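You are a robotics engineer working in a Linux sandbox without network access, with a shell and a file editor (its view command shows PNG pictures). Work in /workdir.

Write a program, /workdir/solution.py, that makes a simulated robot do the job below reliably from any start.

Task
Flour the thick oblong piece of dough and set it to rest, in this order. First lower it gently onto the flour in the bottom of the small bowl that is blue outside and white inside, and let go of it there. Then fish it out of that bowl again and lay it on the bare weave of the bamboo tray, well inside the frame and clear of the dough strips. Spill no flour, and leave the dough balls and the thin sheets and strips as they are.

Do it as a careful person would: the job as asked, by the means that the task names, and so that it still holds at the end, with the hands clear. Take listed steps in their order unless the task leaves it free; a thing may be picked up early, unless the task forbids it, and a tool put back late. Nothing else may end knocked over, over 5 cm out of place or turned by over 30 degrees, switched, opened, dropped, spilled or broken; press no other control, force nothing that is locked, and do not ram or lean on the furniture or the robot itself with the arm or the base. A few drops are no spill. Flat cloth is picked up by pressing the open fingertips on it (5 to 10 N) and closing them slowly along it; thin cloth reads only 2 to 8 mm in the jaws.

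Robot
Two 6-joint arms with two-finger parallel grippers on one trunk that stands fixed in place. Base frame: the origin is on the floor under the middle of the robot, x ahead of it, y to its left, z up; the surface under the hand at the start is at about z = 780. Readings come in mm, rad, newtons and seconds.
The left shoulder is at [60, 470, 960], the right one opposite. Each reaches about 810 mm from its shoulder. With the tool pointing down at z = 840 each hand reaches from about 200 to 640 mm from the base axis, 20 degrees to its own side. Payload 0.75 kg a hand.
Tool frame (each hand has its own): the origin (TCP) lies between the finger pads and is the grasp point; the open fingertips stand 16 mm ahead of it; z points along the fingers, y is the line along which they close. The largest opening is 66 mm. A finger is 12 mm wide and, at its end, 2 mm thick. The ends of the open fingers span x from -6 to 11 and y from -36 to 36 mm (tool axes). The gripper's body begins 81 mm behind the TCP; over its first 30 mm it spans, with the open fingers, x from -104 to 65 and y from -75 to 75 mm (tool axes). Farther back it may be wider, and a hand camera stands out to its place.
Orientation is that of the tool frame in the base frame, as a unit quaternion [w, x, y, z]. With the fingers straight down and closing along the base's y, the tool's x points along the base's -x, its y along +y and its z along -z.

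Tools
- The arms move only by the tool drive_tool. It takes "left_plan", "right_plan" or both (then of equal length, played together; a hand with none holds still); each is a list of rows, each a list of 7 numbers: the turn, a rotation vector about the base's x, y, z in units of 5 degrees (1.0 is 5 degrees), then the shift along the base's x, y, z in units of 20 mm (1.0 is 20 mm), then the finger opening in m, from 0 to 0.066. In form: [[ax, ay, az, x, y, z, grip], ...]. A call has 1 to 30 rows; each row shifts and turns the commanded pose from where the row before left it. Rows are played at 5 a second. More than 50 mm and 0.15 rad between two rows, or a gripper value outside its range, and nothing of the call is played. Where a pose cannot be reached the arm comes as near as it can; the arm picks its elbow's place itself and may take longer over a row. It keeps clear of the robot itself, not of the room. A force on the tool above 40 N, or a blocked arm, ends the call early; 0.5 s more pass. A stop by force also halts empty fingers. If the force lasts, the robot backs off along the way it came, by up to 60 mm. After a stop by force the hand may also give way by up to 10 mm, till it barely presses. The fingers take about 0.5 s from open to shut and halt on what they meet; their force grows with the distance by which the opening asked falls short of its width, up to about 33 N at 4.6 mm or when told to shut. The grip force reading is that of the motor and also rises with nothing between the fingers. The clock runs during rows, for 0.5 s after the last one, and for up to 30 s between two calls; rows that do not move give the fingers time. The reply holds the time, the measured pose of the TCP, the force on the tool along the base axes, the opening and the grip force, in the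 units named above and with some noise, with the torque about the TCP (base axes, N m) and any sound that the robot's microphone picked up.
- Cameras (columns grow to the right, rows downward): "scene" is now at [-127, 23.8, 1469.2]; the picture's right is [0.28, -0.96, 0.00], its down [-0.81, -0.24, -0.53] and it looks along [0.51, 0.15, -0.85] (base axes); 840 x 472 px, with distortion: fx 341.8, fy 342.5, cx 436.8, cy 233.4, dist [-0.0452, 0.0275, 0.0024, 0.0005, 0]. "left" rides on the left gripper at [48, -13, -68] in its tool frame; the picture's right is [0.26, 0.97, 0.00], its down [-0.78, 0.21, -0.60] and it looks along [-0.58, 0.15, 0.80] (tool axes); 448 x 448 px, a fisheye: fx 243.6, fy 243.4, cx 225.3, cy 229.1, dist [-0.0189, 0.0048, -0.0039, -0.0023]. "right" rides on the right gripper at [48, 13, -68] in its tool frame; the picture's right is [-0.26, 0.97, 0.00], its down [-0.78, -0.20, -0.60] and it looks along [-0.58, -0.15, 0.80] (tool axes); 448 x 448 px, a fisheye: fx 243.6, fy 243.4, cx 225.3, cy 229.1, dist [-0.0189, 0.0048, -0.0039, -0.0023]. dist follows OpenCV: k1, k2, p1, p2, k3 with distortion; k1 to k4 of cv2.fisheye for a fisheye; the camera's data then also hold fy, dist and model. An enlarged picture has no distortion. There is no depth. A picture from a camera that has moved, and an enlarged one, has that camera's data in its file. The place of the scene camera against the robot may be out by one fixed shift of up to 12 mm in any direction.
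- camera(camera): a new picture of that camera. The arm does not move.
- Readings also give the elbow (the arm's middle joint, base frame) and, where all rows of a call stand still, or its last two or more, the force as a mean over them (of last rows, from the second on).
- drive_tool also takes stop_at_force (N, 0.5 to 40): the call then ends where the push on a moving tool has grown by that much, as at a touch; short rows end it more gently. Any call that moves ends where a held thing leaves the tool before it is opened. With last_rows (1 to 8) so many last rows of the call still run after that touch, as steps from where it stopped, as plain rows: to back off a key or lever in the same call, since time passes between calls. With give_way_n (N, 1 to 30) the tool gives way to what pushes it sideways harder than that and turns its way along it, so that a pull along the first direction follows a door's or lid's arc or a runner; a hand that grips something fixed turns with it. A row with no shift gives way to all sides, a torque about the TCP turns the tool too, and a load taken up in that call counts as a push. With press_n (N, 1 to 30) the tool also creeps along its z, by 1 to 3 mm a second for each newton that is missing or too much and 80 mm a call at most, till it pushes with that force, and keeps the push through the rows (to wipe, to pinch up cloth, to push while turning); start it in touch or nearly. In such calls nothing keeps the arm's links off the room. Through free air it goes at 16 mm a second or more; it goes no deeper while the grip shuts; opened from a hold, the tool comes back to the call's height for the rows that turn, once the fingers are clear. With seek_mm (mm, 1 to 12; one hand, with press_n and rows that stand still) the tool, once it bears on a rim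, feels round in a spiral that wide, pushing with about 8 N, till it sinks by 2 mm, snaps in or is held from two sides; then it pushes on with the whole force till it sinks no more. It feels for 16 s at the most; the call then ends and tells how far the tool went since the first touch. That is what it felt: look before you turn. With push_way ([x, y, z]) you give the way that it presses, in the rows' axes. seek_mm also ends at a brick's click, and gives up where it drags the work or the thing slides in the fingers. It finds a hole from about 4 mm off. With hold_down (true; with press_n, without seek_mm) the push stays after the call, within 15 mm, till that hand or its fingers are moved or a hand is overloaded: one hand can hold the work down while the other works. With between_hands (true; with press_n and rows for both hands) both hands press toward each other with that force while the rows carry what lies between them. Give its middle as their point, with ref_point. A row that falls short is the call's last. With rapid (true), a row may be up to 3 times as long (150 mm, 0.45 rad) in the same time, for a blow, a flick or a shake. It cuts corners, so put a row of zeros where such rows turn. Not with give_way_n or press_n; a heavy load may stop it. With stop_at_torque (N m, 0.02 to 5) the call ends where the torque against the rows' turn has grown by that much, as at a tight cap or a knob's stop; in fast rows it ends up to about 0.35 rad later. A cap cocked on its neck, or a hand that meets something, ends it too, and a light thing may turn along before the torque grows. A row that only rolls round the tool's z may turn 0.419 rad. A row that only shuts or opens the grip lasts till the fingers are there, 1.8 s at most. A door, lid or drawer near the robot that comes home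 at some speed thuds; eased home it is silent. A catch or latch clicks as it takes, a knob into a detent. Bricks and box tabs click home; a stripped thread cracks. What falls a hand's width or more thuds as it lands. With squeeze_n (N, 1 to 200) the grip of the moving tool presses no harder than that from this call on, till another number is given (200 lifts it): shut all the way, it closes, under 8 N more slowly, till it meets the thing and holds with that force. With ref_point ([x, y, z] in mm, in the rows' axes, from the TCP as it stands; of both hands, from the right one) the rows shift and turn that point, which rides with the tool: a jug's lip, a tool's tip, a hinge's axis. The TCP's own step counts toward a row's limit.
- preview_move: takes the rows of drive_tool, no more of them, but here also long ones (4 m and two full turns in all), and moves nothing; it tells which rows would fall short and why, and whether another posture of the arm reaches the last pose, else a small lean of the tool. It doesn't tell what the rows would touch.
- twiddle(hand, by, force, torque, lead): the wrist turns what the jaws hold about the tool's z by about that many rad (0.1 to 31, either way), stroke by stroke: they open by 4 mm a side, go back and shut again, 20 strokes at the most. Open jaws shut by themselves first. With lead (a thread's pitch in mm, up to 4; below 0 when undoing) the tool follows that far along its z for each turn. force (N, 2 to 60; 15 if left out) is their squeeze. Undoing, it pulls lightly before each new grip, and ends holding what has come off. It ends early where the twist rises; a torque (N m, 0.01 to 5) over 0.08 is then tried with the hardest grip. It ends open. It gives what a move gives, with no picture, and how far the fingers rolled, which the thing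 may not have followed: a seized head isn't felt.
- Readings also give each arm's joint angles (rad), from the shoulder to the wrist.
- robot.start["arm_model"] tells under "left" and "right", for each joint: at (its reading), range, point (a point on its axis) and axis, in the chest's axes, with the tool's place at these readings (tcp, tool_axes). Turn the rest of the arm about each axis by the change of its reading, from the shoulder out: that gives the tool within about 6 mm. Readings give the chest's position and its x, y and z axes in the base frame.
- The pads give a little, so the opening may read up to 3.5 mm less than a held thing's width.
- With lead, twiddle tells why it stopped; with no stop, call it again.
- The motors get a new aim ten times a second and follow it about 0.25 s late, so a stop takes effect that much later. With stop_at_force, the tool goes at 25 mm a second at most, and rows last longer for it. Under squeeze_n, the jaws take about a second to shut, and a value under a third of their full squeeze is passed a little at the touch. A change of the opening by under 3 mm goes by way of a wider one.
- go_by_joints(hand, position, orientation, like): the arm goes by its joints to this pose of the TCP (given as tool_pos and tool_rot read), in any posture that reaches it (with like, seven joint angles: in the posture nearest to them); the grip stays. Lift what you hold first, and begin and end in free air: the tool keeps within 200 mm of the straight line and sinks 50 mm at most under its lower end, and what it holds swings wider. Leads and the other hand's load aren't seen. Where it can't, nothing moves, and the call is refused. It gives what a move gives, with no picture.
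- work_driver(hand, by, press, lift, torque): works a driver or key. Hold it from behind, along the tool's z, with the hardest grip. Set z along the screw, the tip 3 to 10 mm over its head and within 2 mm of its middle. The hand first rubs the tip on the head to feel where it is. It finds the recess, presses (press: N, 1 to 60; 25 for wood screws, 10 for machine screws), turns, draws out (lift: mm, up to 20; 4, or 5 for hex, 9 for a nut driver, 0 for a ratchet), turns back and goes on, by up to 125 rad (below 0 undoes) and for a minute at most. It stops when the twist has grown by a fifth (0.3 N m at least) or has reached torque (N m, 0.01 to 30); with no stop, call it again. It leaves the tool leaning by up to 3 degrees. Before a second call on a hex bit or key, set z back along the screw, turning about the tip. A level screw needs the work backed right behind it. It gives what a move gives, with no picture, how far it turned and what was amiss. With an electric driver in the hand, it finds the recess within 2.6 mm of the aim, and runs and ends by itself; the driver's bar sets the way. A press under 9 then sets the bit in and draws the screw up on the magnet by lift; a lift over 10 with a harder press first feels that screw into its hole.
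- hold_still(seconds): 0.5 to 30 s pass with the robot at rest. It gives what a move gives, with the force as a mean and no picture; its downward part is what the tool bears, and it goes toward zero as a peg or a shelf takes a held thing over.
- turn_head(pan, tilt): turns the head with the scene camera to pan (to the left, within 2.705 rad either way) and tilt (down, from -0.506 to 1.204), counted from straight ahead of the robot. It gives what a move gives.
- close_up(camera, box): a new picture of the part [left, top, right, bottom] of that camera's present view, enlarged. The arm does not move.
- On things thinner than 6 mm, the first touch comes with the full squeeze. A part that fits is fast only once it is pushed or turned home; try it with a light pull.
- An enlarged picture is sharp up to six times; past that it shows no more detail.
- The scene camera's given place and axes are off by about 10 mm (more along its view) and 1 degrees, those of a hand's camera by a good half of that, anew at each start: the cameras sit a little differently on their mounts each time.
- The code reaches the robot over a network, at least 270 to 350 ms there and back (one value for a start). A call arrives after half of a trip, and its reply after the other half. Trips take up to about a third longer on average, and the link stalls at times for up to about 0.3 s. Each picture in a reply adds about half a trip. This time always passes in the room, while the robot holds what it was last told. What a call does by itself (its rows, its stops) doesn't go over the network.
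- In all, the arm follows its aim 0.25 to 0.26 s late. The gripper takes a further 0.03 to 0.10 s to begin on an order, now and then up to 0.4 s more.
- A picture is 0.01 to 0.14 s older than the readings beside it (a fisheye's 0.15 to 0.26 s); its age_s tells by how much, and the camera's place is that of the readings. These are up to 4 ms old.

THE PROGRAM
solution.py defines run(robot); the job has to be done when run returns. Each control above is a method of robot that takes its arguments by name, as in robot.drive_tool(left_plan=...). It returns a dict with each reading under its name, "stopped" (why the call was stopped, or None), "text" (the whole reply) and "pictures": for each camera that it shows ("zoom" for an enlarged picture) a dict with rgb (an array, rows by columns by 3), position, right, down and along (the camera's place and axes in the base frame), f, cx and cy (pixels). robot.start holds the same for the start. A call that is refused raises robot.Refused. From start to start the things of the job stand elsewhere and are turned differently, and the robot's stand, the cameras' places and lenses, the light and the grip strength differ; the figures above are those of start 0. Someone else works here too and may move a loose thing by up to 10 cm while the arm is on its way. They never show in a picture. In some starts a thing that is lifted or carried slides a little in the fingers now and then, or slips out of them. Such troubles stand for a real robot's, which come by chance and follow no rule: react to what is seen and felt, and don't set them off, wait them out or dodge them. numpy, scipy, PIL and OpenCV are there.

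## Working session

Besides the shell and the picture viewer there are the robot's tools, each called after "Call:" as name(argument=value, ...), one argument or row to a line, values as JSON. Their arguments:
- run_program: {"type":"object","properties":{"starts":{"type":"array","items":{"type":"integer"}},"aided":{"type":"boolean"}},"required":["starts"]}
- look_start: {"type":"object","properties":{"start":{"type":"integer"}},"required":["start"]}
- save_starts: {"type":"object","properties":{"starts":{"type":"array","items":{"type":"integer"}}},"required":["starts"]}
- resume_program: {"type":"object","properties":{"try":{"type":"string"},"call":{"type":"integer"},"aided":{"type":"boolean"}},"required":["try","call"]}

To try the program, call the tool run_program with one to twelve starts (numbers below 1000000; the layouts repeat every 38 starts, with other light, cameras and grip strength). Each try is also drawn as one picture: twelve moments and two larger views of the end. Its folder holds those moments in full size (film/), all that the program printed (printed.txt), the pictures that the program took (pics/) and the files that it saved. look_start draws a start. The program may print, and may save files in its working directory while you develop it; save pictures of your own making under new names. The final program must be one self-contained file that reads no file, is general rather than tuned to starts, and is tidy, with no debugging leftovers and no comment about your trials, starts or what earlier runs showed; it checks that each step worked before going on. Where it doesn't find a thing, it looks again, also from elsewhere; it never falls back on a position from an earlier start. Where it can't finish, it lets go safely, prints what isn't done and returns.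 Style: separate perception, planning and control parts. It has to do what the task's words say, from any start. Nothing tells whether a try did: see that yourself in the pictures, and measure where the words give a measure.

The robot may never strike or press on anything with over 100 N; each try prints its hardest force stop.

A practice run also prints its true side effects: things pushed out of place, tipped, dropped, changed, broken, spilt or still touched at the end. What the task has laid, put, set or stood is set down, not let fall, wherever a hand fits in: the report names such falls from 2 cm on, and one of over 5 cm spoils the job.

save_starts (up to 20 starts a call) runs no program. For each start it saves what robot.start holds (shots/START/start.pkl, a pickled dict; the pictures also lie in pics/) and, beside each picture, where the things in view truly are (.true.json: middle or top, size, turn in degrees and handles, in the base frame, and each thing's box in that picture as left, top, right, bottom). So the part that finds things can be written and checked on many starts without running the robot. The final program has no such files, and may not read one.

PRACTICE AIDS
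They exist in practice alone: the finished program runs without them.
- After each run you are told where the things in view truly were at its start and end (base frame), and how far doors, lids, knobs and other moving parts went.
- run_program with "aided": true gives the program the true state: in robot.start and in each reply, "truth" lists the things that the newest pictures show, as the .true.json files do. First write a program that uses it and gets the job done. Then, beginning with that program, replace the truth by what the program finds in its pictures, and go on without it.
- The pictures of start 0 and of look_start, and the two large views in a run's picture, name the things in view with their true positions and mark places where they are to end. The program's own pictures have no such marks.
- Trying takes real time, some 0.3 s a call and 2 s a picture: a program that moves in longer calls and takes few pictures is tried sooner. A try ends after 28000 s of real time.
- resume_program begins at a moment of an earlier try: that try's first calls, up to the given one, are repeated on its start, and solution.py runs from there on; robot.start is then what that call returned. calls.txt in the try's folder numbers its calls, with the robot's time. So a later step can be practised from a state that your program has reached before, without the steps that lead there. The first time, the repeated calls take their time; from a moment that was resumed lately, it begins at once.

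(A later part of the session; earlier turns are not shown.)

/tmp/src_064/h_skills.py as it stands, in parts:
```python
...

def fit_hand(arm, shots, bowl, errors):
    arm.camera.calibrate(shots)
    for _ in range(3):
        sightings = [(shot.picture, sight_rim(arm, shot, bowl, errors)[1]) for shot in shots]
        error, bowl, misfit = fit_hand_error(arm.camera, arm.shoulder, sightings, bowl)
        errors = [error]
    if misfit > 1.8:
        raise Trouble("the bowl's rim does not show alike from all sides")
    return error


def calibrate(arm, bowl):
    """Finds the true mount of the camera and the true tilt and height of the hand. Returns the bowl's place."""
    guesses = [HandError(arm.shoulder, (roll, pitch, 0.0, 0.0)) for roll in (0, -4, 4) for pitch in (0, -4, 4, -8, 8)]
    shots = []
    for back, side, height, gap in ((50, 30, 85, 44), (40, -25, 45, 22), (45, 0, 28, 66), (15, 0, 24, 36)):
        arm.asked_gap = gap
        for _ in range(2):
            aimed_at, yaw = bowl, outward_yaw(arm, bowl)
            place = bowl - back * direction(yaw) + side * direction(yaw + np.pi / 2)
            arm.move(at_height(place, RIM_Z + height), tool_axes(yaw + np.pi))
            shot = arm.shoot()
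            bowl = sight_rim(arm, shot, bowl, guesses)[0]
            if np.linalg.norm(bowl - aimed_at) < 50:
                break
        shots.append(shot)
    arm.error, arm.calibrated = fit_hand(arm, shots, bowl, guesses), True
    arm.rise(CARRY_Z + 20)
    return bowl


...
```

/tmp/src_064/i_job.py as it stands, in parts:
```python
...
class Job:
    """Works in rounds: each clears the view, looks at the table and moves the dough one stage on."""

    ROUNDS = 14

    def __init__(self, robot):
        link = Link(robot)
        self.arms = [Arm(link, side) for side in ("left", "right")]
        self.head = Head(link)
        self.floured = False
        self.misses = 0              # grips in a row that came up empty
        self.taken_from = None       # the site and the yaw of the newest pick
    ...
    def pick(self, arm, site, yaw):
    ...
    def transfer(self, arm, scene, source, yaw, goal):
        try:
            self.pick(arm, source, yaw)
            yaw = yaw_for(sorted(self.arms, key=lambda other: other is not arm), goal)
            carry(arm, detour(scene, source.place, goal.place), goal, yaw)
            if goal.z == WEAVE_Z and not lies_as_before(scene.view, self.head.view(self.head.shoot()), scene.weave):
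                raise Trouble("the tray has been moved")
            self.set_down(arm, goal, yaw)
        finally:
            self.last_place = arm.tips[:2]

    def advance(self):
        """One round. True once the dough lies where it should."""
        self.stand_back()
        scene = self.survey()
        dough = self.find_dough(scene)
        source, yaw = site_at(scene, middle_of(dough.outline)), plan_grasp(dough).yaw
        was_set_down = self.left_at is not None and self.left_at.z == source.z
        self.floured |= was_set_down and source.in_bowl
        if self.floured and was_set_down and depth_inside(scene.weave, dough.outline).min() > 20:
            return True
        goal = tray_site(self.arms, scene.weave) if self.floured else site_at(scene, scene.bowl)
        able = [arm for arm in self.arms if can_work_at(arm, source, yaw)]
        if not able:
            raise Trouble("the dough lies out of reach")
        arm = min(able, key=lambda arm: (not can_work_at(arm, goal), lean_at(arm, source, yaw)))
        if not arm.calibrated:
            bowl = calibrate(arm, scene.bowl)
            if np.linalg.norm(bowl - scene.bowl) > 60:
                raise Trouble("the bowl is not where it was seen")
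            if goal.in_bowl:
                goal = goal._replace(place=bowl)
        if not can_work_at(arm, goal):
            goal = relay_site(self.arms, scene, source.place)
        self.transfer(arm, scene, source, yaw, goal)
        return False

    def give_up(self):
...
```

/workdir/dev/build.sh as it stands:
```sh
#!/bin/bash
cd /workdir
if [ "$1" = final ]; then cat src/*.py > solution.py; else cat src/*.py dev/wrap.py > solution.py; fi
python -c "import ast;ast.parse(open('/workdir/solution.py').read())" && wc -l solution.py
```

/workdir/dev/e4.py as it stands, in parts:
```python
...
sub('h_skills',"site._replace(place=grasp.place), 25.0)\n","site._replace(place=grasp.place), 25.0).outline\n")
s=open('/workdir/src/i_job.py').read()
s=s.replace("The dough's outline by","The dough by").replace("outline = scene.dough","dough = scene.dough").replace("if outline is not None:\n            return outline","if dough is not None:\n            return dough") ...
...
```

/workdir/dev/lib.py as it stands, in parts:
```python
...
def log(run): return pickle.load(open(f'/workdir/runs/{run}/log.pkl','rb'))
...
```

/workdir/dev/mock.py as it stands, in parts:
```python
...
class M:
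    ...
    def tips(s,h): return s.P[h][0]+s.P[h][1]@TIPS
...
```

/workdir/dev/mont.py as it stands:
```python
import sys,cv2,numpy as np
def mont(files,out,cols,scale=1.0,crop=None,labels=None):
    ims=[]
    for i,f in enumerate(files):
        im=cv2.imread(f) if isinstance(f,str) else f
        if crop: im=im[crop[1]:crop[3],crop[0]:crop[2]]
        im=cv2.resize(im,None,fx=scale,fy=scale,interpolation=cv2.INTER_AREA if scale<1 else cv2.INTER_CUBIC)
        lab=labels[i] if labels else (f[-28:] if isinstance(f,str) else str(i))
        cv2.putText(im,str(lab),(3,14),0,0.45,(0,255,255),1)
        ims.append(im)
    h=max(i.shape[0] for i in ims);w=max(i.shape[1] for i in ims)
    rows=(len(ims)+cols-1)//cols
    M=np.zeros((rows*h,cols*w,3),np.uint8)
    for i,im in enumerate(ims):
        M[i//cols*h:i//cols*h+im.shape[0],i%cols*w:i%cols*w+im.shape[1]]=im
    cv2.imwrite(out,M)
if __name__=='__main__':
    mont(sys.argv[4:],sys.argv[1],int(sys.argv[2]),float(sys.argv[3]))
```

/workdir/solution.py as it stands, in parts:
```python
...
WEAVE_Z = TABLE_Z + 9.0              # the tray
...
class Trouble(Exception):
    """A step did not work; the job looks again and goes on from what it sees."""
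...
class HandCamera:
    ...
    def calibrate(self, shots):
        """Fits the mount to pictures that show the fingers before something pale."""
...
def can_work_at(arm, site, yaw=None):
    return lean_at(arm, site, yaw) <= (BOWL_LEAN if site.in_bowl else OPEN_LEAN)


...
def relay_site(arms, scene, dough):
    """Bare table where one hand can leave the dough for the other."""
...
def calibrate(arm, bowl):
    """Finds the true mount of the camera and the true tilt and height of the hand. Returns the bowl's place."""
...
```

View /tmp/m.png

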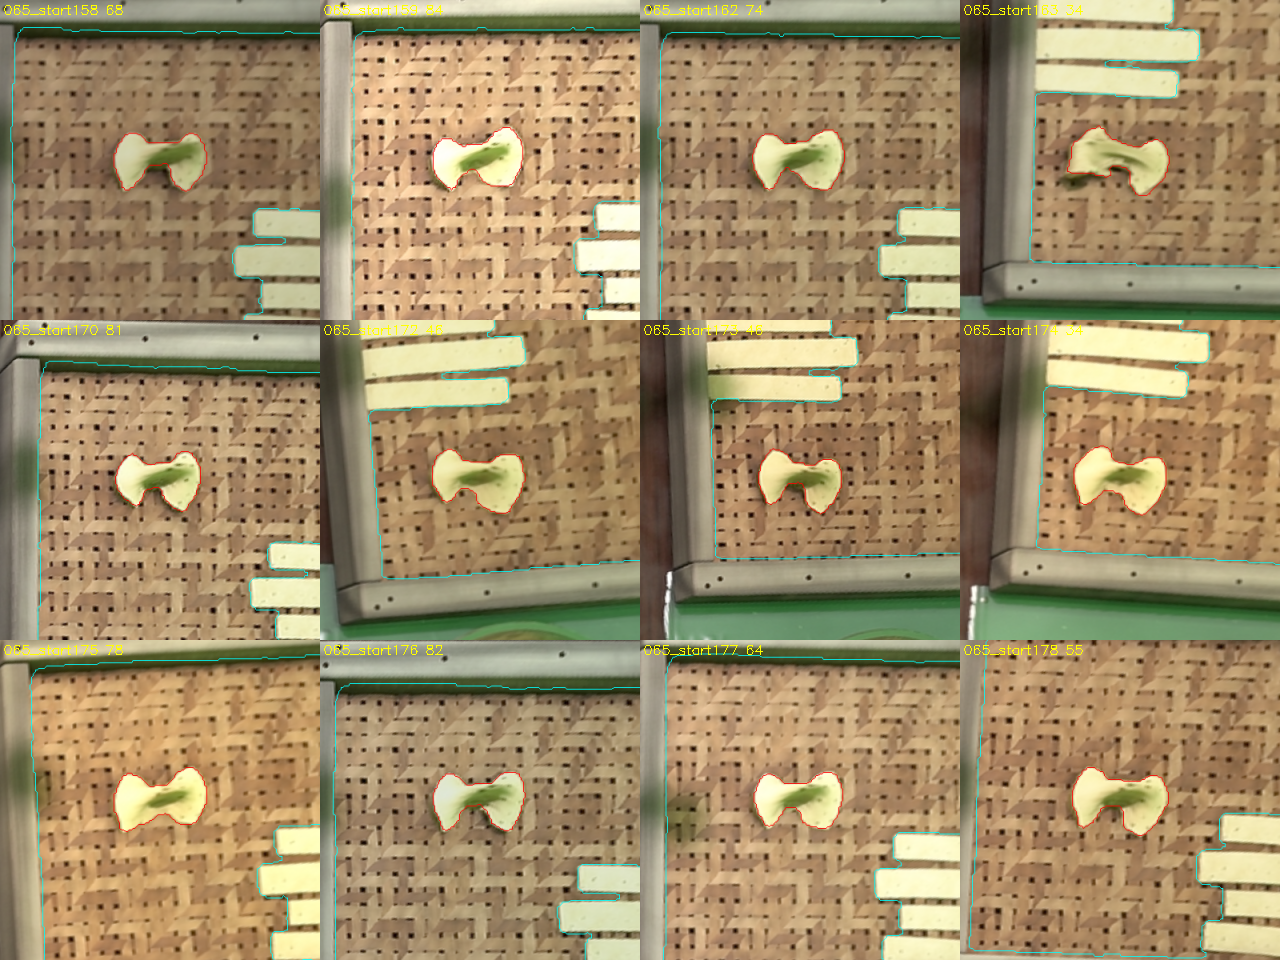

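```bash
cd /workdir/dev && cat wrap.py gp.py
```

```text
# ---------------- dev wrapper ----------------
from copy import copy
import pickle, traceback, time as _time
np.set_printoptions(precision=1,suppress=True,linewidth=200)
_log=[]; _seen={}
_call=Link.call
def _c(self,name,**k):
    r=_call(self,name,**k); _log.append((name,k,r))
    if r.get('stopped'): print('   STOP',r['stopped'][:90])
    if 'ound' in r.get('text','') or 'thud' in r.get('text',''): print('   SOUND',[l for l in r['text'].split('\n') if 'ound' in l or 'thud' in l])
    if r.get('pictures'): print(f'[{len(_log)-1}] pic',list(r['pictures']))
    for t in r.get('truth') or []:
        if t['name'] in('flattened dough piece','cereal bowl','bamboo tray') and (t['name'] not in _seen or np.linalg.norm(np.array(t['centre'])-_seen[t['name']])>1.5):
            _seen[t['name']]=np.array(t['centre']); print('      TRUE',t['name'],t['centre'],t.get('top_z',''))
    return r
Link.call=_c
_move=Arm.move
def _m(self,tips,axes,step=30.):
    q0=self._joints(); l0=self.lead.copy(); goal=list(self._path(tips,axes,step))[-1]
    try: _move(self,tips,axes,step)
    finally:
        q1=self._joints(); _log[-1][2]['dbg']=dict(side=self.side,q0=q0,l0=l0,q1=q1,l1=self.lead.copy(),qg=self.kinematics.inverse(*goal,q1))
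        p,R=self.pose; h,t=split_axes(R)
        print(f'[{len(_log)-1}] t{self.link.readings["t"]:.0f}',self.side[0],p,'err',p-tips,'rot',np.degrees(rotation_vector(R@axes.T)),f'hd {np.degrees(h):.0f} lean {np.degrees(np.linalg.norm(t)):.0f}','F',self._reading('force').round(),'gap',self._reading('finger_gap'),self._reading('finger_force'))
Arm.move=_m
def _wrapf(name,fmt):
    f=globals()[name]
    def g(*a,**k):
        r=f(*a,**k); print('   ',name,fmt(r,a)); return r
    globals()[name]=g
_wrapf('plan_grasp',lambda r,a:f'{r.place} yaw {np.degrees(r.yaw):.0f} w {r.width:.1f} mid {middle_of(a[0][0])} area {cv2.contourArea(a[0][0].astype(np.float32)):.0f}')
_wrapf('fit_hand_error',lambda r,a:f'{np.degrees(r[0].tilt)} {r[0].lift[2]:.1f} bowl {r[1]} misfit {r[2]:.2f} mount {a[0].error}')
_wrapf('see_bowl',lambda r,a:r)
def _wrapm(name):
    f=getattr(Arm,name)
    def g(self,*a,**k):
        f(self,*a,**k); print(f'[{len(_log)-1}] t{self.link.readings["t"]:.0f}',name,np.array(a,float),self.tips,'F',self._reading('force').round(),'gap',self._reading('finger_gap'),self._reading('finger_force'))
    setattr(Arm,name,g)
_wrapm('sink');_wrapm('grip');_wrapm('let_go')
for _n in('tray_site','relay_site','detour','lies_as_before','site_at'): _wrapf(_n,lambda r,a:r)
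_wrapf('yaw_for',lambda r,a:round(np.degrees(r)))
_fd=find_dough; _tops=[]
def find_dough(top,*a):
    r=_fd(top,*a); t=copy(top); t.rgb=np.clip(t.rgb+.5,0,255).astype(np.uint8); d=dict(t.__dict__); d.pop('xy'); _tops.append((len(_log)-1,d,a,r and r[0])); return r
_fb=find_dough_in_bowl
def find_dough_in_bowl(view,bowl):
    r=_fb(view,bowl); t=TopView(view,bowl,74.,802.,1.); t.rgb=np.clip(t.rgb+.5,0,255).astype(np.uint8); d=dict(t.__dict__); d.pop('xy'); _tops.append((len(_log)-1,d,'bowl',r and r[0])); return r
_view=Arm.view
def _v(self,shot,*a):
    shot.picture['dbg']=dict(mount=self.camera.error,err=np.r_[np.degrees(self.error.tilt),self.error.lift[2]],gap=shot.gap,loaded=shot.loaded); return _view(self,shot,*a)
Arm.view=_v
_run=run
def run(robot):
    _log.append(('start',{},robot.start))
    try: _run(robot)
    except Exception: print(traceback.format_exc())
    finally:
        pickle.dump(_log,open('log.pkl','wb')); pickle.dump(_tops,open('tops.pkl','wb')); print('\n'*3000)
from lib import *
for a in sys.argv[1:]:
  for d in sorted(glob.glob(f'/workdir/runs/{a}*')):
    r=d.split('/')[-1]; L=log(r); out=[]; cur=[]
    for i,(n,k,rep) in enumerate(L):
        if n!='drive_tool': continue
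        h='left' if 'left_plan' in k else 'right'; g=k[h+'_plan'][-1][6]*1000
        if g<12: cur.append((rep[h+'_finger_gap'],rep[h+'_finger_force']))
        elif cur: c=np.array(cur); out.append(f"{h[0]} {c[0,0]:.0f}>{c[-1,0]:.0f}"+(f' F{c[:,1].max():.0f}' if c[:,1].max()>8 else '')); cur=[]
    t=[l.strip().replace('Looking again, since ','') for l in open(d+'/printed.txt') if l.startswith(('Look','Not','Trace')) or 'SOUND' in l or ('STOP' in l and 'left the tool' not in l)]
    print(r,' | '.join(out),*[x[:90] for x in t[:6]])
```

```bash
cd /workdir/dev && cat > aim.py <<'E'
import glob,re,sys,numpy as np
np.set_printoptions(precision=0,suppress=True)
num=lambda s:np.array([float(x) for x in re.findall(r'-?\d+\.?\d*',s)])
for a in sys.argv[1:]:
  for d in sorted(glob.glob(f'/workdir/runs/{a}*')):
    T=open(d+'/printed.txt').read().split('\n')
    ts=[num(l)[:2] for l in T if 'tray_site' in l]
    pg=[num(l.split('mid')[1])[:2] for l in T if 'plan_grasp' in l]
    fh=[num(l.split('bowl')[1])[:2] for l in T if 'fit_hand_error' in l]
    lg=[num(l.split(']',2)[2])[:3] for l in T if 'let_go' in l]
    print(d[-12:],len(ts),'goal',ts[-1],'miss',pg[-1]-ts[-1],'hand',lg[-1][:2]-ts[-1],'L-R bowl',fh[-1]-fh[2])
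E
python aim.py 061 064
```

```text
/061_start77 1 goal [624. 389.] miss [0. 8.] hand [-3.  1.] L-R bowl [  3. -11.]
/061_start78 1 goal [653. 422.] miss [6. 4.] hand [7. 0.] L-R bowl [-2. -9.]
/061_start80 1 goal [678. 476.] miss [18. 12.] hand [-3. -1.] L-R bowl [-3. -3.]
/061_start81 1 goal [659. 366.] miss [5. 2.] hand [4. 0.] L-R bowl [-10.  -6.]
/061_start84 1 goal [687. 480.] miss [ 3. -6.] hand [2. 0.] L-R bowl [-4. -3.]
/061_start85 1 goal [667. 447.] miss [16. 29.] hand [1. 1.] L-R bowl [  3. -10.]
/061_start88 1 goal [634. 374.] miss [3. 1.] hand [4. 1.] L-R bowl [5. 3.]
/061_start89 1 goal [686. 437.] miss [2. 5.] hand [ 2. -0.] L-R bowl [ 5. -0.]
/061_start90 3 goal [654. 403.] miss [ -5. -16.] hand [ 0. -2.] L-R bowl [3. 7.]
/061_start91 1 goal [682. 468.] miss [10. 26.] hand [2. 3.] L-R bowl [  2. -12.]
/061_start92 1 goal [664. 467.] miss [10. 13.] hand [1. 0.] L-R bowl [ -4. -14.]
/061_start93 1 goal [684. 467.] miss [14. 17.] hand [-1.  0.] L-R bowl [ 3. -9.]
064_start104 1 goal [610. 393.] miss [ 4. -0.] hand [-3.  4.] L-R bowl [-4. 14.]
064_start105 1 goal [656. 480.] miss [ 3. 18.] hand [ 5. -1.] L-R bowl [ -1. -20.]
064_start106 1 goal [628. 376.] miss [12.  0.] hand [-2. -1.] L-R bowl [-2. -0.]
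064_start107 1 goal [678. 483.] miss [13. 23.] hand [-5. -1.] L-R bowl [ 3. -8.]
064_start108 1 goal [686. 489.] miss [20.  6.] hand [0. 1.] L-R bowl [ 2. -2.]
064_start110 1 goal [626. 365.] miss [ 5. 17.] hand [-2.  0.] L-R bowl [ -4. -14.]
064_start111 1 goal [674. 471.] miss [23.  8.] hand [ 0. -1.] L-R bowl [-4. -1.]
064_start112 1 goal [649. 422.] miss [15. -8.] hand [ 4. -1.] L-R bowl [-5. -6.]
064_start114 1 goal [666. 496.] miss [19. -9.] hand [ 8. -1.] L-R bowl [ -0. -10.]
064_start117 1 goal [627. 481.] miss [17. -9.] hand [1. 0.] L-R bowl [-8.  5.]
064_start129 1 goal [688. 469.] miss [7. 8.] hand [-4. -2.] L-R bowl [  0. -11.]
064_start133 2 goal [682. 439.] miss [-1.  7.] hand [-2.  4.] L-R bowl [ -0. -14.]
```

```bash
cd /workdir/runs/065_start163/pics && python - <<'E'
import sys; sys.path.insert(0,'/workdir/dev')
from mont import mont
import cv2
fs=['032_right','054_right','058_right','088_left','092_zoom','128_left','135_left','167_left','173_left']
ims=[cv2.resize(cv2.imread(f+'.png'),(448,448)) for f in fs]
for f in ['112_zoom','151_zoom','186_zoom']:
    im=cv2.imread(f+'.png'); print(im.shape); ims.append(cv2.resize(im[0:260,100:360],(448,448))); fs.append(f)
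mont(ims,'/tmp/m.png',4,0.75,labels=fs)
E
```

```text
(475, 840, 3)
(475, 840, 3)
(475, 840, 3)
```

View /tmp/m.png

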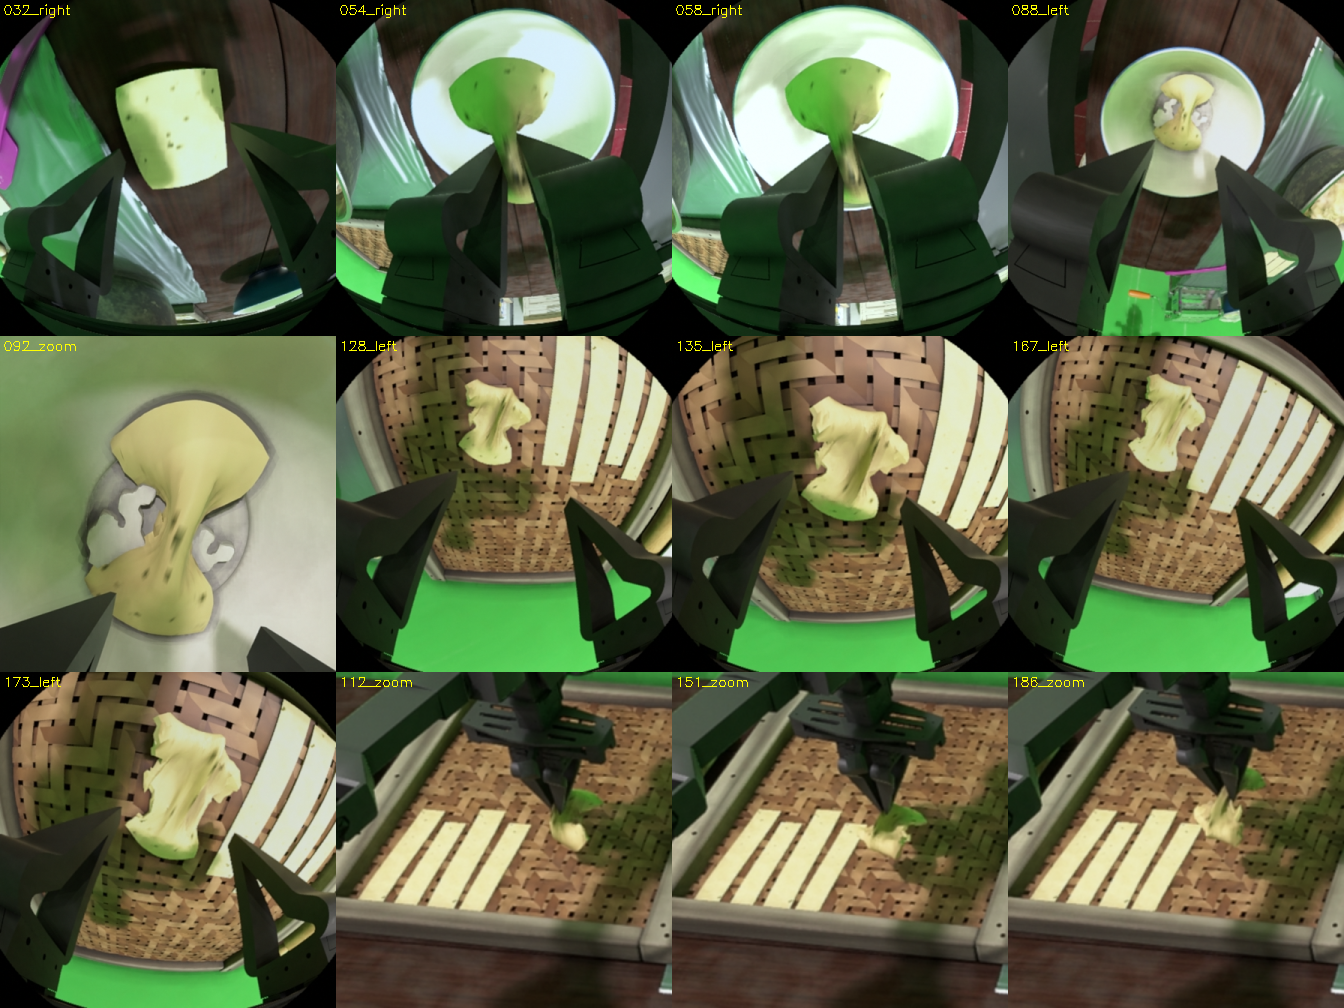

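```bash
cd /workdir/runs && for s in 158 177; do echo == $s; awk '{printf "%s:%s%s ", $1,$2,($4=="drive_tool"?"":"_"$4)}' 065_start$s/calls.txt | cut -c400-; echo; ls 065_start$s/pics | grep png | tr '\n' ' '; echo; done
```

```text
== 158
0:72.9 41:74.2 42:75.5 43:76.5 44:80.5 45:83.8 46:85.3 47:89.1 48:89.5_close_up 49:93.4 50:93.8_camera 51:97.5 52:97.8_camera 53:102.1 54:102.4_camera 55:105.5 56:105.8_camera 57:114.1 58:117.0 59:117.3_camera 60:119.0 61:119.5_camera 62:121.5 63:121.8_camera 64:123.4 65:123.7_camera 66:126.3 67:127.5 68:128.8 69:129.9 70:132.4 71:134.7 72:137.0 73:138.9 74:140.9 75:143.8 76:144.1_camera 77:145.8 78:146.1_camera 79:147.5 80:147.8_camera 81:149.7 82:151.4 83:152.6 84:153.9 85:154.9 86:156.0 87:158.4 88:161.4 89:162.6 90:165.7 91:166.0_close_up 92:170.4 93:170.7_camera 94:171.3_close_up 95:172.9 96:173.3_camera 97:173.8_close_up 98:175.7 99:177.5 100:178.7 101:180.0 102:181.2 103:182.2 104:184.1 105:185.8 106:187.6 107:188.9_hold_still 108:190.6 109:191.9_hold_still 110:194.8 111:196.4 112:199.5 113:199.8_close_up 114:203.9 115:204.2_camera 116:204.7_close_up 117:206.3 118:206.7_camera 119:207.2_close_up 120:209.1 121:211.0 122:212.2 123:213.6 124:214.8 125:216.0 126:217.0 127:219.5 128:221.2 129:223.2 130:224.7 131:227.3 132:230.9 133:231.2_close_up 134:233.3 135:234.6 136:235.8 137:237.1 138:238.3 139:239.5 140:243.6 141:246.6 142:248.3 143:251.4 144:251.7_close_up 

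000_left.png 000_right.png 000_scene.png 005_scene.png 006_zoom.png 009_right.png 011_right.png 014_right.png 016_right.png 020_right.png 023_right.png 025_right.png 027_right.png 030_right.png 061_zoom.png 063_left.png 066_left.png 068_left.png 071_left.png 075_left.png 077_left.png 080_left.png 082_left.png 095_left.png 098_left.png 100_left.png 113_zoom.png 115_left.png 116_zoom.png 119_left.png 120_zoom.png 138_zoom.png 141_left.png 142_zoom.png 144_left.png 145_zoom.png 161_zoom.png 173_zoom.png 
== 177
0:71.3 41:72.3 42:76.1 43:79.3 44:80.7 45:84.7 46:85.1_close_up 47:88.9 48:89.3_camera 49:92.2 50:92.5_camera 51:96.8 52:97.1_camera 53:100.5 54:100.8_camera 55:108.5 56:111.0 57:111.3_camera 58:113.1 59:113.4_camera 60:115.4 61:115.7_camera 62:117.1 63:117.4_camera 64:119.8 65:121.0 66:122.2 67:123.3 68:124.3 69:126.1 70:128.3 71:129.6_hold_still 72:131.7 73:133.6 74:135.7 75:138.2 76:138.5_camera 77:139.8 78:140.1_camera 79:141.5 80:141.8_camera 81:143.6 82:145.2 83:146.4 84:147.7 85:148.6 86:151.0 87:153.8 88:155.1 89:158.2 90:158.6_close_up 91:163.0 92:163.4_camera 93:163.9_close_up 94:165.4 95:165.8_camera 96:166.3_close_up 97:168.2 98:170.0 99:171.2 100:172.5 101:173.7 102:174.7 103:177.3 104:178.8 105:180.2 106:181.5_hold_still 107:182.9_hold_still 108:184.5 109:185.8_hold_still 110:188.6 111:190.6 112:193.8 113:194.1_close_up 114:198.4 115:198.7_camera 116:199.3_close_up 117:200.9 118:201.2_camera 119:201.7_close_up 120:203.7 121:205.5 122:206.7 123:207.9 124:209.1 125:210.3 126:211.3 127:213.1 128:215.2 129:217.2 130:218.6 131:221.1 132:224.5 133:224.8_close_up 134:226.8 135:228.0 136:229.2 137:230.4 138:231.4 139:232.4 140:236.7 141:239.7 142:241.2 143:243.8 144:244.2_close_up 

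000_left.png 000_right.png 000_scene.png 005_scene.png 006_zoom.png 009_right.png 011_right.png 014_right.png 016_right.png 020_right.png 023_right.png 025_right.png 027_right.png 030_right.png 058_zoom.png 060_left.png 063_left.png 065_left.png 068_left.png 072_left.png 074_left.png 077_left.png 079_left.png 095_left.png 097_left.png 099_left.png 111_zoom.png 113_left.png 115_zoom.png 117_left.png 118_zoom.png 138_zoom.png 140_left.png 141_zoom.png 143_left.png 144_zoom.png 160_zoom.png 173_zoom.png 
```

```bash
cd /workdir/runs && python - <<'E'
import sys; sys.path.insert(0,'/workdir/dev')
from mont import mont
import cv2
fs=['158/082_left','158/100_left','158/120_zoom','158/145_zoom','177/079_left','177/099_left','177/118_zoom','177/144_zoom']
ims=[cv2.resize(cv2.imread('065_start'+f.replace('/','/pics/')+'.png'),(448,448)) for f in fs]
mont(ims,'/tmp/m.png',4,0.75,labels=fs)
E
```

```text
(no output)
```

View /tmp/m.png

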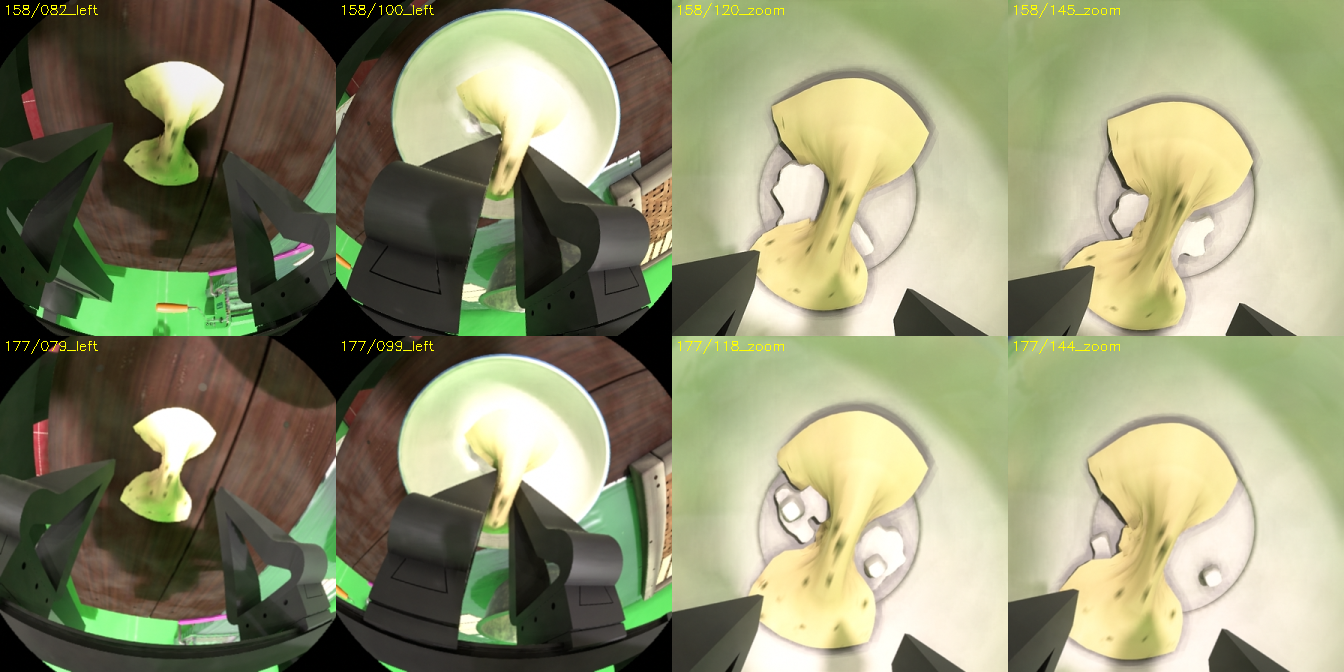

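```bash
cd /workdir/dev && cat > gf.py <<'E'
from lib import *
for a in sys.argv[1:]:
  for d in sorted(glob.glob(f'/workdir/runs/{a}*')):
    r=d.split('/')[-1]; L=log(r); out=[]; cur=[]; h=None
    for i,(n,k,rep) in enumerate(L):
        if n!='drive_tool': continue
        h='left' if 'left_plan' in k else 'right'; g=k[h+'_plan'][-1][6]*1000
        if g<12: cur.append((rep[h+'_finger_gap'],rep[h+'_finger_force'],g))
        elif cur: out.append(cur); cur=[]
    print(r,len(out),' | '.join(f'{c[0][0]:.1f}>{c[-1][0]:.1f}' for c in out[:-1]),'||',' '.join(f"{g:.1f}/{f:.1f}{'*' if a<6 else ''}" for g,f,a in out[-1][:6]))
E
python gf.py 055 061 064; cat mky.py | head -50
```

```text
055_start0 3 7.2>6.8 | 2.6>4.1 || 5.5/2.2* 5.5/1.9* 5.1/1.9* 5.1/1.6* 5.1/2.3* 5.1/1.5*
055_start19 3 8.0>7.8 | 8.1>7.7 || 4.3/16.0* 5.0/3.3* 5.0/3.3* 5.0/3.4* 5.0/2.5* 5.0/3.0*
055_start24 3 10.9>10.6 | 11.1>11.0 || 11.0/1.5* 6.5/3.7* 6.1/3.0* 6.2/2.6* 6.1/2.5* 6.1/2.5*
055_start25 3 9.8>4.8 | 7.2>6.5 || 5.5/2.8* 5.4/3.0* 5.4/2.9* 5.4/2.8* 5.2/2.9* 5.2/2.7*
055_start26 3 15.4>14.6 | 10.1>10.2 || 11.0/1.2* 11.0/1.3* 11.0/1.7* 11.0/1.6* 11.0/1.3* 11.0/0.9*
055_start33 4 12.7>12.4 | 10.8>10.8 | 10.5>4.0 || 4.8/3.6* 4.9/2.9* 4.9/3.2* 4.9/2.7* 4.9/2.4* 4.9/3.0*
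055_start37 3 11.9>11.8 | 10.3>10.4 || 10.7/1.9* 6.8/3.5* 6.7/3.3* 6.5/2.7* 6.4/2.6* 6.4/2.8*
061_start77 2 11.0>6.5 || 7.8/1.6* 7.7/1.8* 7.7/1.8* 7.7/1.8* 7.7/1.3* 7.7/1.4*
061_start78 2 10.8>10.7 || 10.3/1.5* 10.3/1.5* 10.2/1.3* 3.6/5.6* 3.7/3.3* 3.7/3.7*
061_start80 2 14.3>13.7 || 11.5/1.6* 11.4/1.3* 11.4/1.1* 7.7/2.3* 7.6/2.0* 7.6/1.4*
061_start81 2 10.7>10.4 || 11.0/1.7* 10.9/1.3* 10.9/1.3* 10.9/1.6* 10.9/1.1* 10.9/1.8*
061_start84 3 10.2>10.1 | 9.4>9.0 || 7.3/3.1* 7.2/2.5* 7.2/2.4* 7.2/2.4* 7.1/1.7* 7.1/2.0*
061_start85 2 5.2>5.2 || 3.4/6.3* 3.9/3.8* 3.9/3.1* 3.9/3.7* 3.9/3.7* 3.9/3.5*
061_start88 2 14.0>10.6 || 10.9/1.9* 10.9/1.4* 10.8/1.4* 10.8/1.4* 10.8/0.9* 10.8/1.3*
061_start89 2 10.5>10.3 || 9.9/1.7* 9.6/1.5* 9.6/1.7* 9.6/1.9* 9.6/2.2* 9.6/1.9*
061_start90 4 10.0>9.6 | 3.3>8.0 | 5.7>5.1 || 1.5/24.9* 3.2/5.0* 4.3/2.8* 4.3/2.9* 4.3/3.0* 4.3/1.8*
061_start91 5 7.3>6.6 | 2.6>4.3 | 1.3>3.6 | 2.8>3.2 || 5.4/1.1* 5.3/1.6* 5.3/1.7* 5.3/1.8* 5.3/1.4* 5.3/1.6*
061_start92 2 15.3>14.4 || 9.8/2.7* 9.6/2.2* 9.6/1.6* 9.5/1.7* 9.5/1.5* 9.5/1.9*
061_start93 2 9.8>9.7 || 10.8/1.9* 10.8/1.1* 10.8/0.8* 6.2/2.8* 6.0/2.9* 6.0/2.8*
064_start104 2 10.8>6.2 || 6.4/3.7 6.5/2.7 6.5/2.6 6.5/2.8 6.6/2.4 6.6/2.5
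064_start105 2 8.0>7.8 || 8.1/0.6 6.6/0.6 6.6/0.9 6.7/1.2 6.7/1.1 6.7/1.2
064_start106 2 9.2>8.7 || 9.1/1.5 9.0/1.4 6.3/1.5 6.3/1.4 6.3/1.2 6.3/1.5
064_start107 2 11.5>11.2 || 10.7/1.4 6.3/3.8 6.1/2.4 6.1/2.7 6.1/2.5 6.1/2.3
064_start108 2 11.0>6.6 || 6.6/1.3 7.0/1.6 7.0/1.5 7.0/1.3 7.0/1.2 7.0/1.2
064_start110 3 10.2>10.1 | 9.2>9.0 || 11.1/0.2 6.8/1.6 6.8/1.3 6.8/1.7 6.8/1.4 6.8/1.3
064_start111 2 14.4>10.5 || 10.2/2.1 10.1/1.4 10.1/1.4 10.1/1.3 10.1/1.2 10.1/1.5
064_start112 2 10.8>11.0 || 9.7/1.2 9.6/1.7 9.6/1.2 9.6/1.8 9.6/1.1 9.6/1.4
064_start114 3 11.8>7.5 | 9.1>7.7 || 7.3/0.4 4.6/2.4* 4.6/2.8* 4.6/2.9* 4.6/3.0* 4.6/2.7*
064_start117 2 10.8>10.5 || 10.5/1.6 6.2/3.3 6.2/2.5 6.2/3.0 6.2/2.4 6.1/2.2
064_start129 2 11.5>11.2 || 10.8/1.9 10.7/1.5 10.7/1.6 10.7/1.5 10.8/1.4 10.8/1.2
064_start133 3 15.3>11.2 | 11.0>10.8 || 11.5/1.9 8.3/3.1 8.2/2.6 7.9/2.2 7.8/2.8 7.8/2.2
# mky.py run side 'body'  ; R(i) replays call i
from lib import *
r,side,body=sys.argv[1:4]; L=log(r); import re
bw=find_bowl(View(L[5][2]['pictures']['zoom']),TABLE_FRONT,(300.,500.))
C={int(i):(L[int(i)][0],L[int(i)][1]) for i in re.findall(r'R\((\d+)',body)}
open('/workdir/solution.py','w').write(open('y_base.py').read()+f"\nSIDE={side!r}\nBW={bw.tolist()}\nC={C!r}\ndef main(go,z,hold,S):\n    jaw=S['jaw']\n    def R(i):\n        S['r']=r=getattr(S['robot'],C[i][0])(**C[i][1]); print(i,r[SIDE+'_tool_pos'],r[SIDE+'_finger_gap'],r[SIDE+'_finger_force'],r['stopped'])\n    {body}\n")
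```

```bash
cd /workdir && python - <<'E'
f='src/i_job.py'
s=open(f).read()
def sub(a,b):
    global s
    assert s.count(a)==1,a
    s=s.replace(a,b)
sub("""            bowl = calibrate(arm, scene.bowl)
            if np.linalg.norm(bowl - scene.bowl) > 60:
                raise Trouble("the bowl is not where it was seen")
            if goal.in_bowl:
                goal = goal._replace(place=bowl)
        if not can_work_at(arm, goal):
            goal = relay_site(self.arms, scene, source.place)
        self.transfer(arm, scene, source, yaw, goal)
        return False
""","""            self.measured_bowl = calibrate(arm, scene.bowl)
        elif can_work_at(arm, goal):
            self.transfer(arm, scene, source, yaw, goal)
        else:
            self.transfer(arm, scene, source, yaw, relay_site(self.arms, scene, source.place))
        return False
""")
sub("ROUNDS = 14","ROUNDS = 16")
sub("""            self.pick(arm, source, yaw)
""","""            self.pick(arm, source, yaw)
            if source.z == goal.z == WEAVE_Z:    # a shift within the tray counts from where the hand found the dough
                goal = goal._replace(place=arm.tips[:2] + goal.place - source.place)
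""")
sub("each clears the view, looks at the table and moves the dough one stage on.","each clears the view, looks at the table and takes the job one stage on.")
open(f,'w').write(s)
E
dev/build.sh final; awk 'length>120' solution.py; grep -n "in sc\|in S\b\|' in " dev/mock.py | head -30
```

```text
1309 solution.py
27:        r={k:v for k,v in S.items() if k not in('pictures','truth')}; s.n+=1; r.update(t=s.n,stopped=stop,text='')
44:                elif s.fire('slip1',t[2]>860 and t[1]>-120) or s.fire('slipbowl',t[2]>860 and np.linalg.norm(t[:2]-s.bowl)<20) or s.fire('slip2',t[1]>280) or s.fire('sliptray',t[0]>610 and t[1]>200) or s.fire('sliplow',t[2]>805) or ('slipalways' in s.ev and t[2]>805):
75:            p={k:v for k,v in S['pictures'][camera].items() if k not in('fy','dist','model')}; p.update(f=f,cx=c[0],cy=c[1])
83:    if 'Traceback' in o: print(o[o.index('Traceback'):].strip()[-900:],file=sys.stderr)
```

```bash
cd /workdir && python - <<'E'
f='src/h_skills.py'
s=open(f).read()
def sub(a,b):
    global s
    assert s.count(a)==1,a
    s=s.replace(a,b)
sub("""def fit_hand(arm, shots, bowl, errors):
""","""def fit_hand(arm, shots, bowl, errors):
    \"\"\"The hand's error and the bowl's middle that suit all the shots.\"\"\"
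""")
sub("""from all sides")
    return error
""","""from all sides")
    return error, bowl
""")
sub("""    arm.error, arm.calibrated = fit_hand(arm, shots, bowl, guesses), True
""","""    arm.error, bowl = fit_hand(arm, shots, bowl, guesses)
    arm.calibrated = True
""")
open(f,'w').write(s)
E
dev/build.sh final; grep -n "fit_hand\|calibrate" dev/mock.py; grep -o "fire('[a-z0-9]*'" dev/mock.py | sort -u | tr '\n' ' '
```

```text
1311 solution.py
fire('bowl' fire('bowl2' fire('bowl3' fire('bowlfar' fire('dough' fire('doughlate' fire('force' fire('slip1' fire('slip2' fire('slipbowl' fire('sliplow' fire('sliptray' fire('tray' 
```

```bash
cd /workdir/dev && timeout 570 python mock.py none bowl bowl2 bowl3 bowlfar dough doughlate force slip1 slip2 slipbowl sliptray tray slipalways 2>&1 | cut -c1-170 | uniq | tail -90
```

```text
## none
Traceback (most recent call last):
  File "/workdir/dev/mock.py", line 80, in <module>
    print('##',ev,file=sys.stderr); m=M(ev.split(','),sys.argv[2:4] or (300,90)); out=io.StringIO()
                                      ~^^^^^^^^^^^^^^^^^^^^^^^^^^^^^^^^^^^^^^^^^
  File "/workdir/dev/mock.py", line 17, in __init__
    s.ev=set(ev); s.bowl=np.array(bowl,float); s.d=np.array([427.,-215,780]); s.yaw=np.pi/2; s.pinched=False; s.held=None; s.tray=np.zeros(2); s.n=0; s.picks=0
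                         ~~~~~~~~^^^^^^^^^^^^
ValueError: could not convert string to float: 'bowl'
```

```bash
cd /workdir/dev && timeout 570 python mock.py "none bowl bowl2 bowl3 bowlfar dough doughlate force slip1 slip2 slipbowl sliptray tray slipalways" 2>&1 | grep -v picked | cut -c1-150 | uniq | tail -90
```

```text
## none
  released at [300.  88. 802.] fall 13 bowl off 2
  released at [625. 386. 778.] fall -11 bowl off 440
Done: the floured dough rests on the tray's bare weave. | 86 | calls
## bowl
  EVENT bowl
  released at [290. -10. 801.] fall 13 bowl off 1
  released at [625. 379. 778.] fall -11 bowl off 513
Done: the floured dough rests on the tray's bare weave. | 89 | calls
## bowl2
  EVENT bowl2
  released at [290. -10. 801.] fall 13 bowl off 1
  released at [624. 387. 778.] fall -11 bowl off 518
Done: the floured dough rests on the tray's bare weave. | 89 | calls
## bowl3
  released at [300.  89. 801.] fall 13 bowl off 1
  EVENT bowl3
  released at [625. 379. 778.] fall -11 bowl off 512
Done: the floured dough rests on the tray's bare weave. | 89 | calls
## bowlfar
  EVENT bowlfar
  released at [ 425. -215.  782.] fall 2 bowl off 408
  released at [310. -41. 780.] fall -0 bowl off 225
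  released at [335. 184. 799.] fall 11 bowl off 1
  released at [625. 389. 778.] fall -11 bowl off 356
Looking again, since the bowl is too far for the right hand. | Done: the floured dough rests on the tray's bare weave. | 147 | calls
## dough
  EVENT dough
  released at [299.  89. 802.] fall 13 bowl off 2
  released at [624. 379. 778.] fall -11 bowl off 434
Looking again, since the dough is no longer where it was. | Done: the floured dough rests on the tray's bare weave. | 92 | calls
## doughlate
  EVENT doughlate
  released at [300.  89. 802.] fall 13 bowl off 1
  released at [624. 379. 778.] fall -11 bowl off 434
Looking again, since the right hand does not see the dough. | Done: the floured dough rests on the tray's bare weave. | 99 | calls
## force
  EVENT force
  released at [ 424. -215.  782.] fall 2 bowl off 330
  released at [300.  89. 799.] fall 11 bowl off 1
  released at [625. 379. 778.] fall -11 bowl off 435
Looking again, since the right arm stopped: the arm is blocked. | Done: the floured dough rests on the tray's bare weave. | 118 | calls
## slip1
  EVENT slip1
  released at [ 349. -104.  871.] fall 91 bowl off 200
  released at [299.  88. 799.] fall 11 bowl off 2
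  released at [624. 378. 778.] fall -11 bowl off 434
Looking again, since the right hand has lost the dough. | Done: the floured dough rests on the tray's bare weave. | 111 | calls
## slip2
  released at [299.  89. 802.] fall 13 bowl off 2
  EVENT slip2
  released at [353. 282. 854.] fall 74 bowl off 199
  released at [624. 380. 793.] fall 4 bowl off 435
Looking again, since the left hand has lost the dough. | Done: the floured dough rests on the tray's bare weave. | 110 | calls
## slipbowl
  EVENT slipbowl
  released at [300.  89. 870.] fall 81 bowl off 1
  released at [300.  89. 784.] fall -4 bowl off 1
  released at [625. 387. 778.] fall -11 bowl off 441
Looking again, since the right hand has lost the dough. | Done: the floured dough rests on the tray's bare weave. | 110 | calls
## sliptray
  released at [299.  89. 802.] fall 13 bowl off 1
  EVENT sliptray
  released at [625. 379. 854.] fall 65 bowl off 435
  released at [619. 376. 793.] fall 4 bowl off 428
Looking again, since the left hand has lost the dough. | Done: the floured dough rests on the tray's bare weave. | 111 | calls
## tray
  released at [299.  89. 802.] fall 13 bowl off 2
  EVENT tray
  released at [300.  89. 784.] fall -4 bowl off 1
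  released at [679. 467. 778.] fall -11 bowl off 535
Looking again, since the tray has been moved. | Done: the floured dough rests on the tray's bare weave. | 119 | calls
## slipalways
  released at [ 428. -214.  802.] fall 22 bowl off 330
  released at [ 429. -214.  802.] fall 22 bowl off 330
  released at [ 430. -213.  802.] fall 22 bowl off 330
  released at [ 431. -212.  802.] fall 22 bowl off 329
  released at [ 432. -212.  802.] fall 22 bowl off 329
  released at [ 433. -211.  802.] fall 22 bowl off 329
  released at [ 434. -210.  802.] fall 22 bowl off 329
  released at [ 435. -210.  802.] fall 22 bowl off 329
  released at [ 436. -209.  803.] fall 23 bowl off 328
  released at [ 437. -208.  803.] fall 23 bowl off 328
  released at [ 438. -208.  803.] fall 23 bowl off 328
  released at [ 438. -207.  803.] fall 23 bowl off 328
  released at [ 439. -206.  803.] fall 23 bowl off 327
  released at [ 440. -206.  803.] fall 23 bowl off 327
  released at [ 441. -205.  803.] fall 23 bowl off 327
Looking again, since the right hand has lost the dough. | Looking again, since the right hand has lost the dough. | Looking again, since the right han
```

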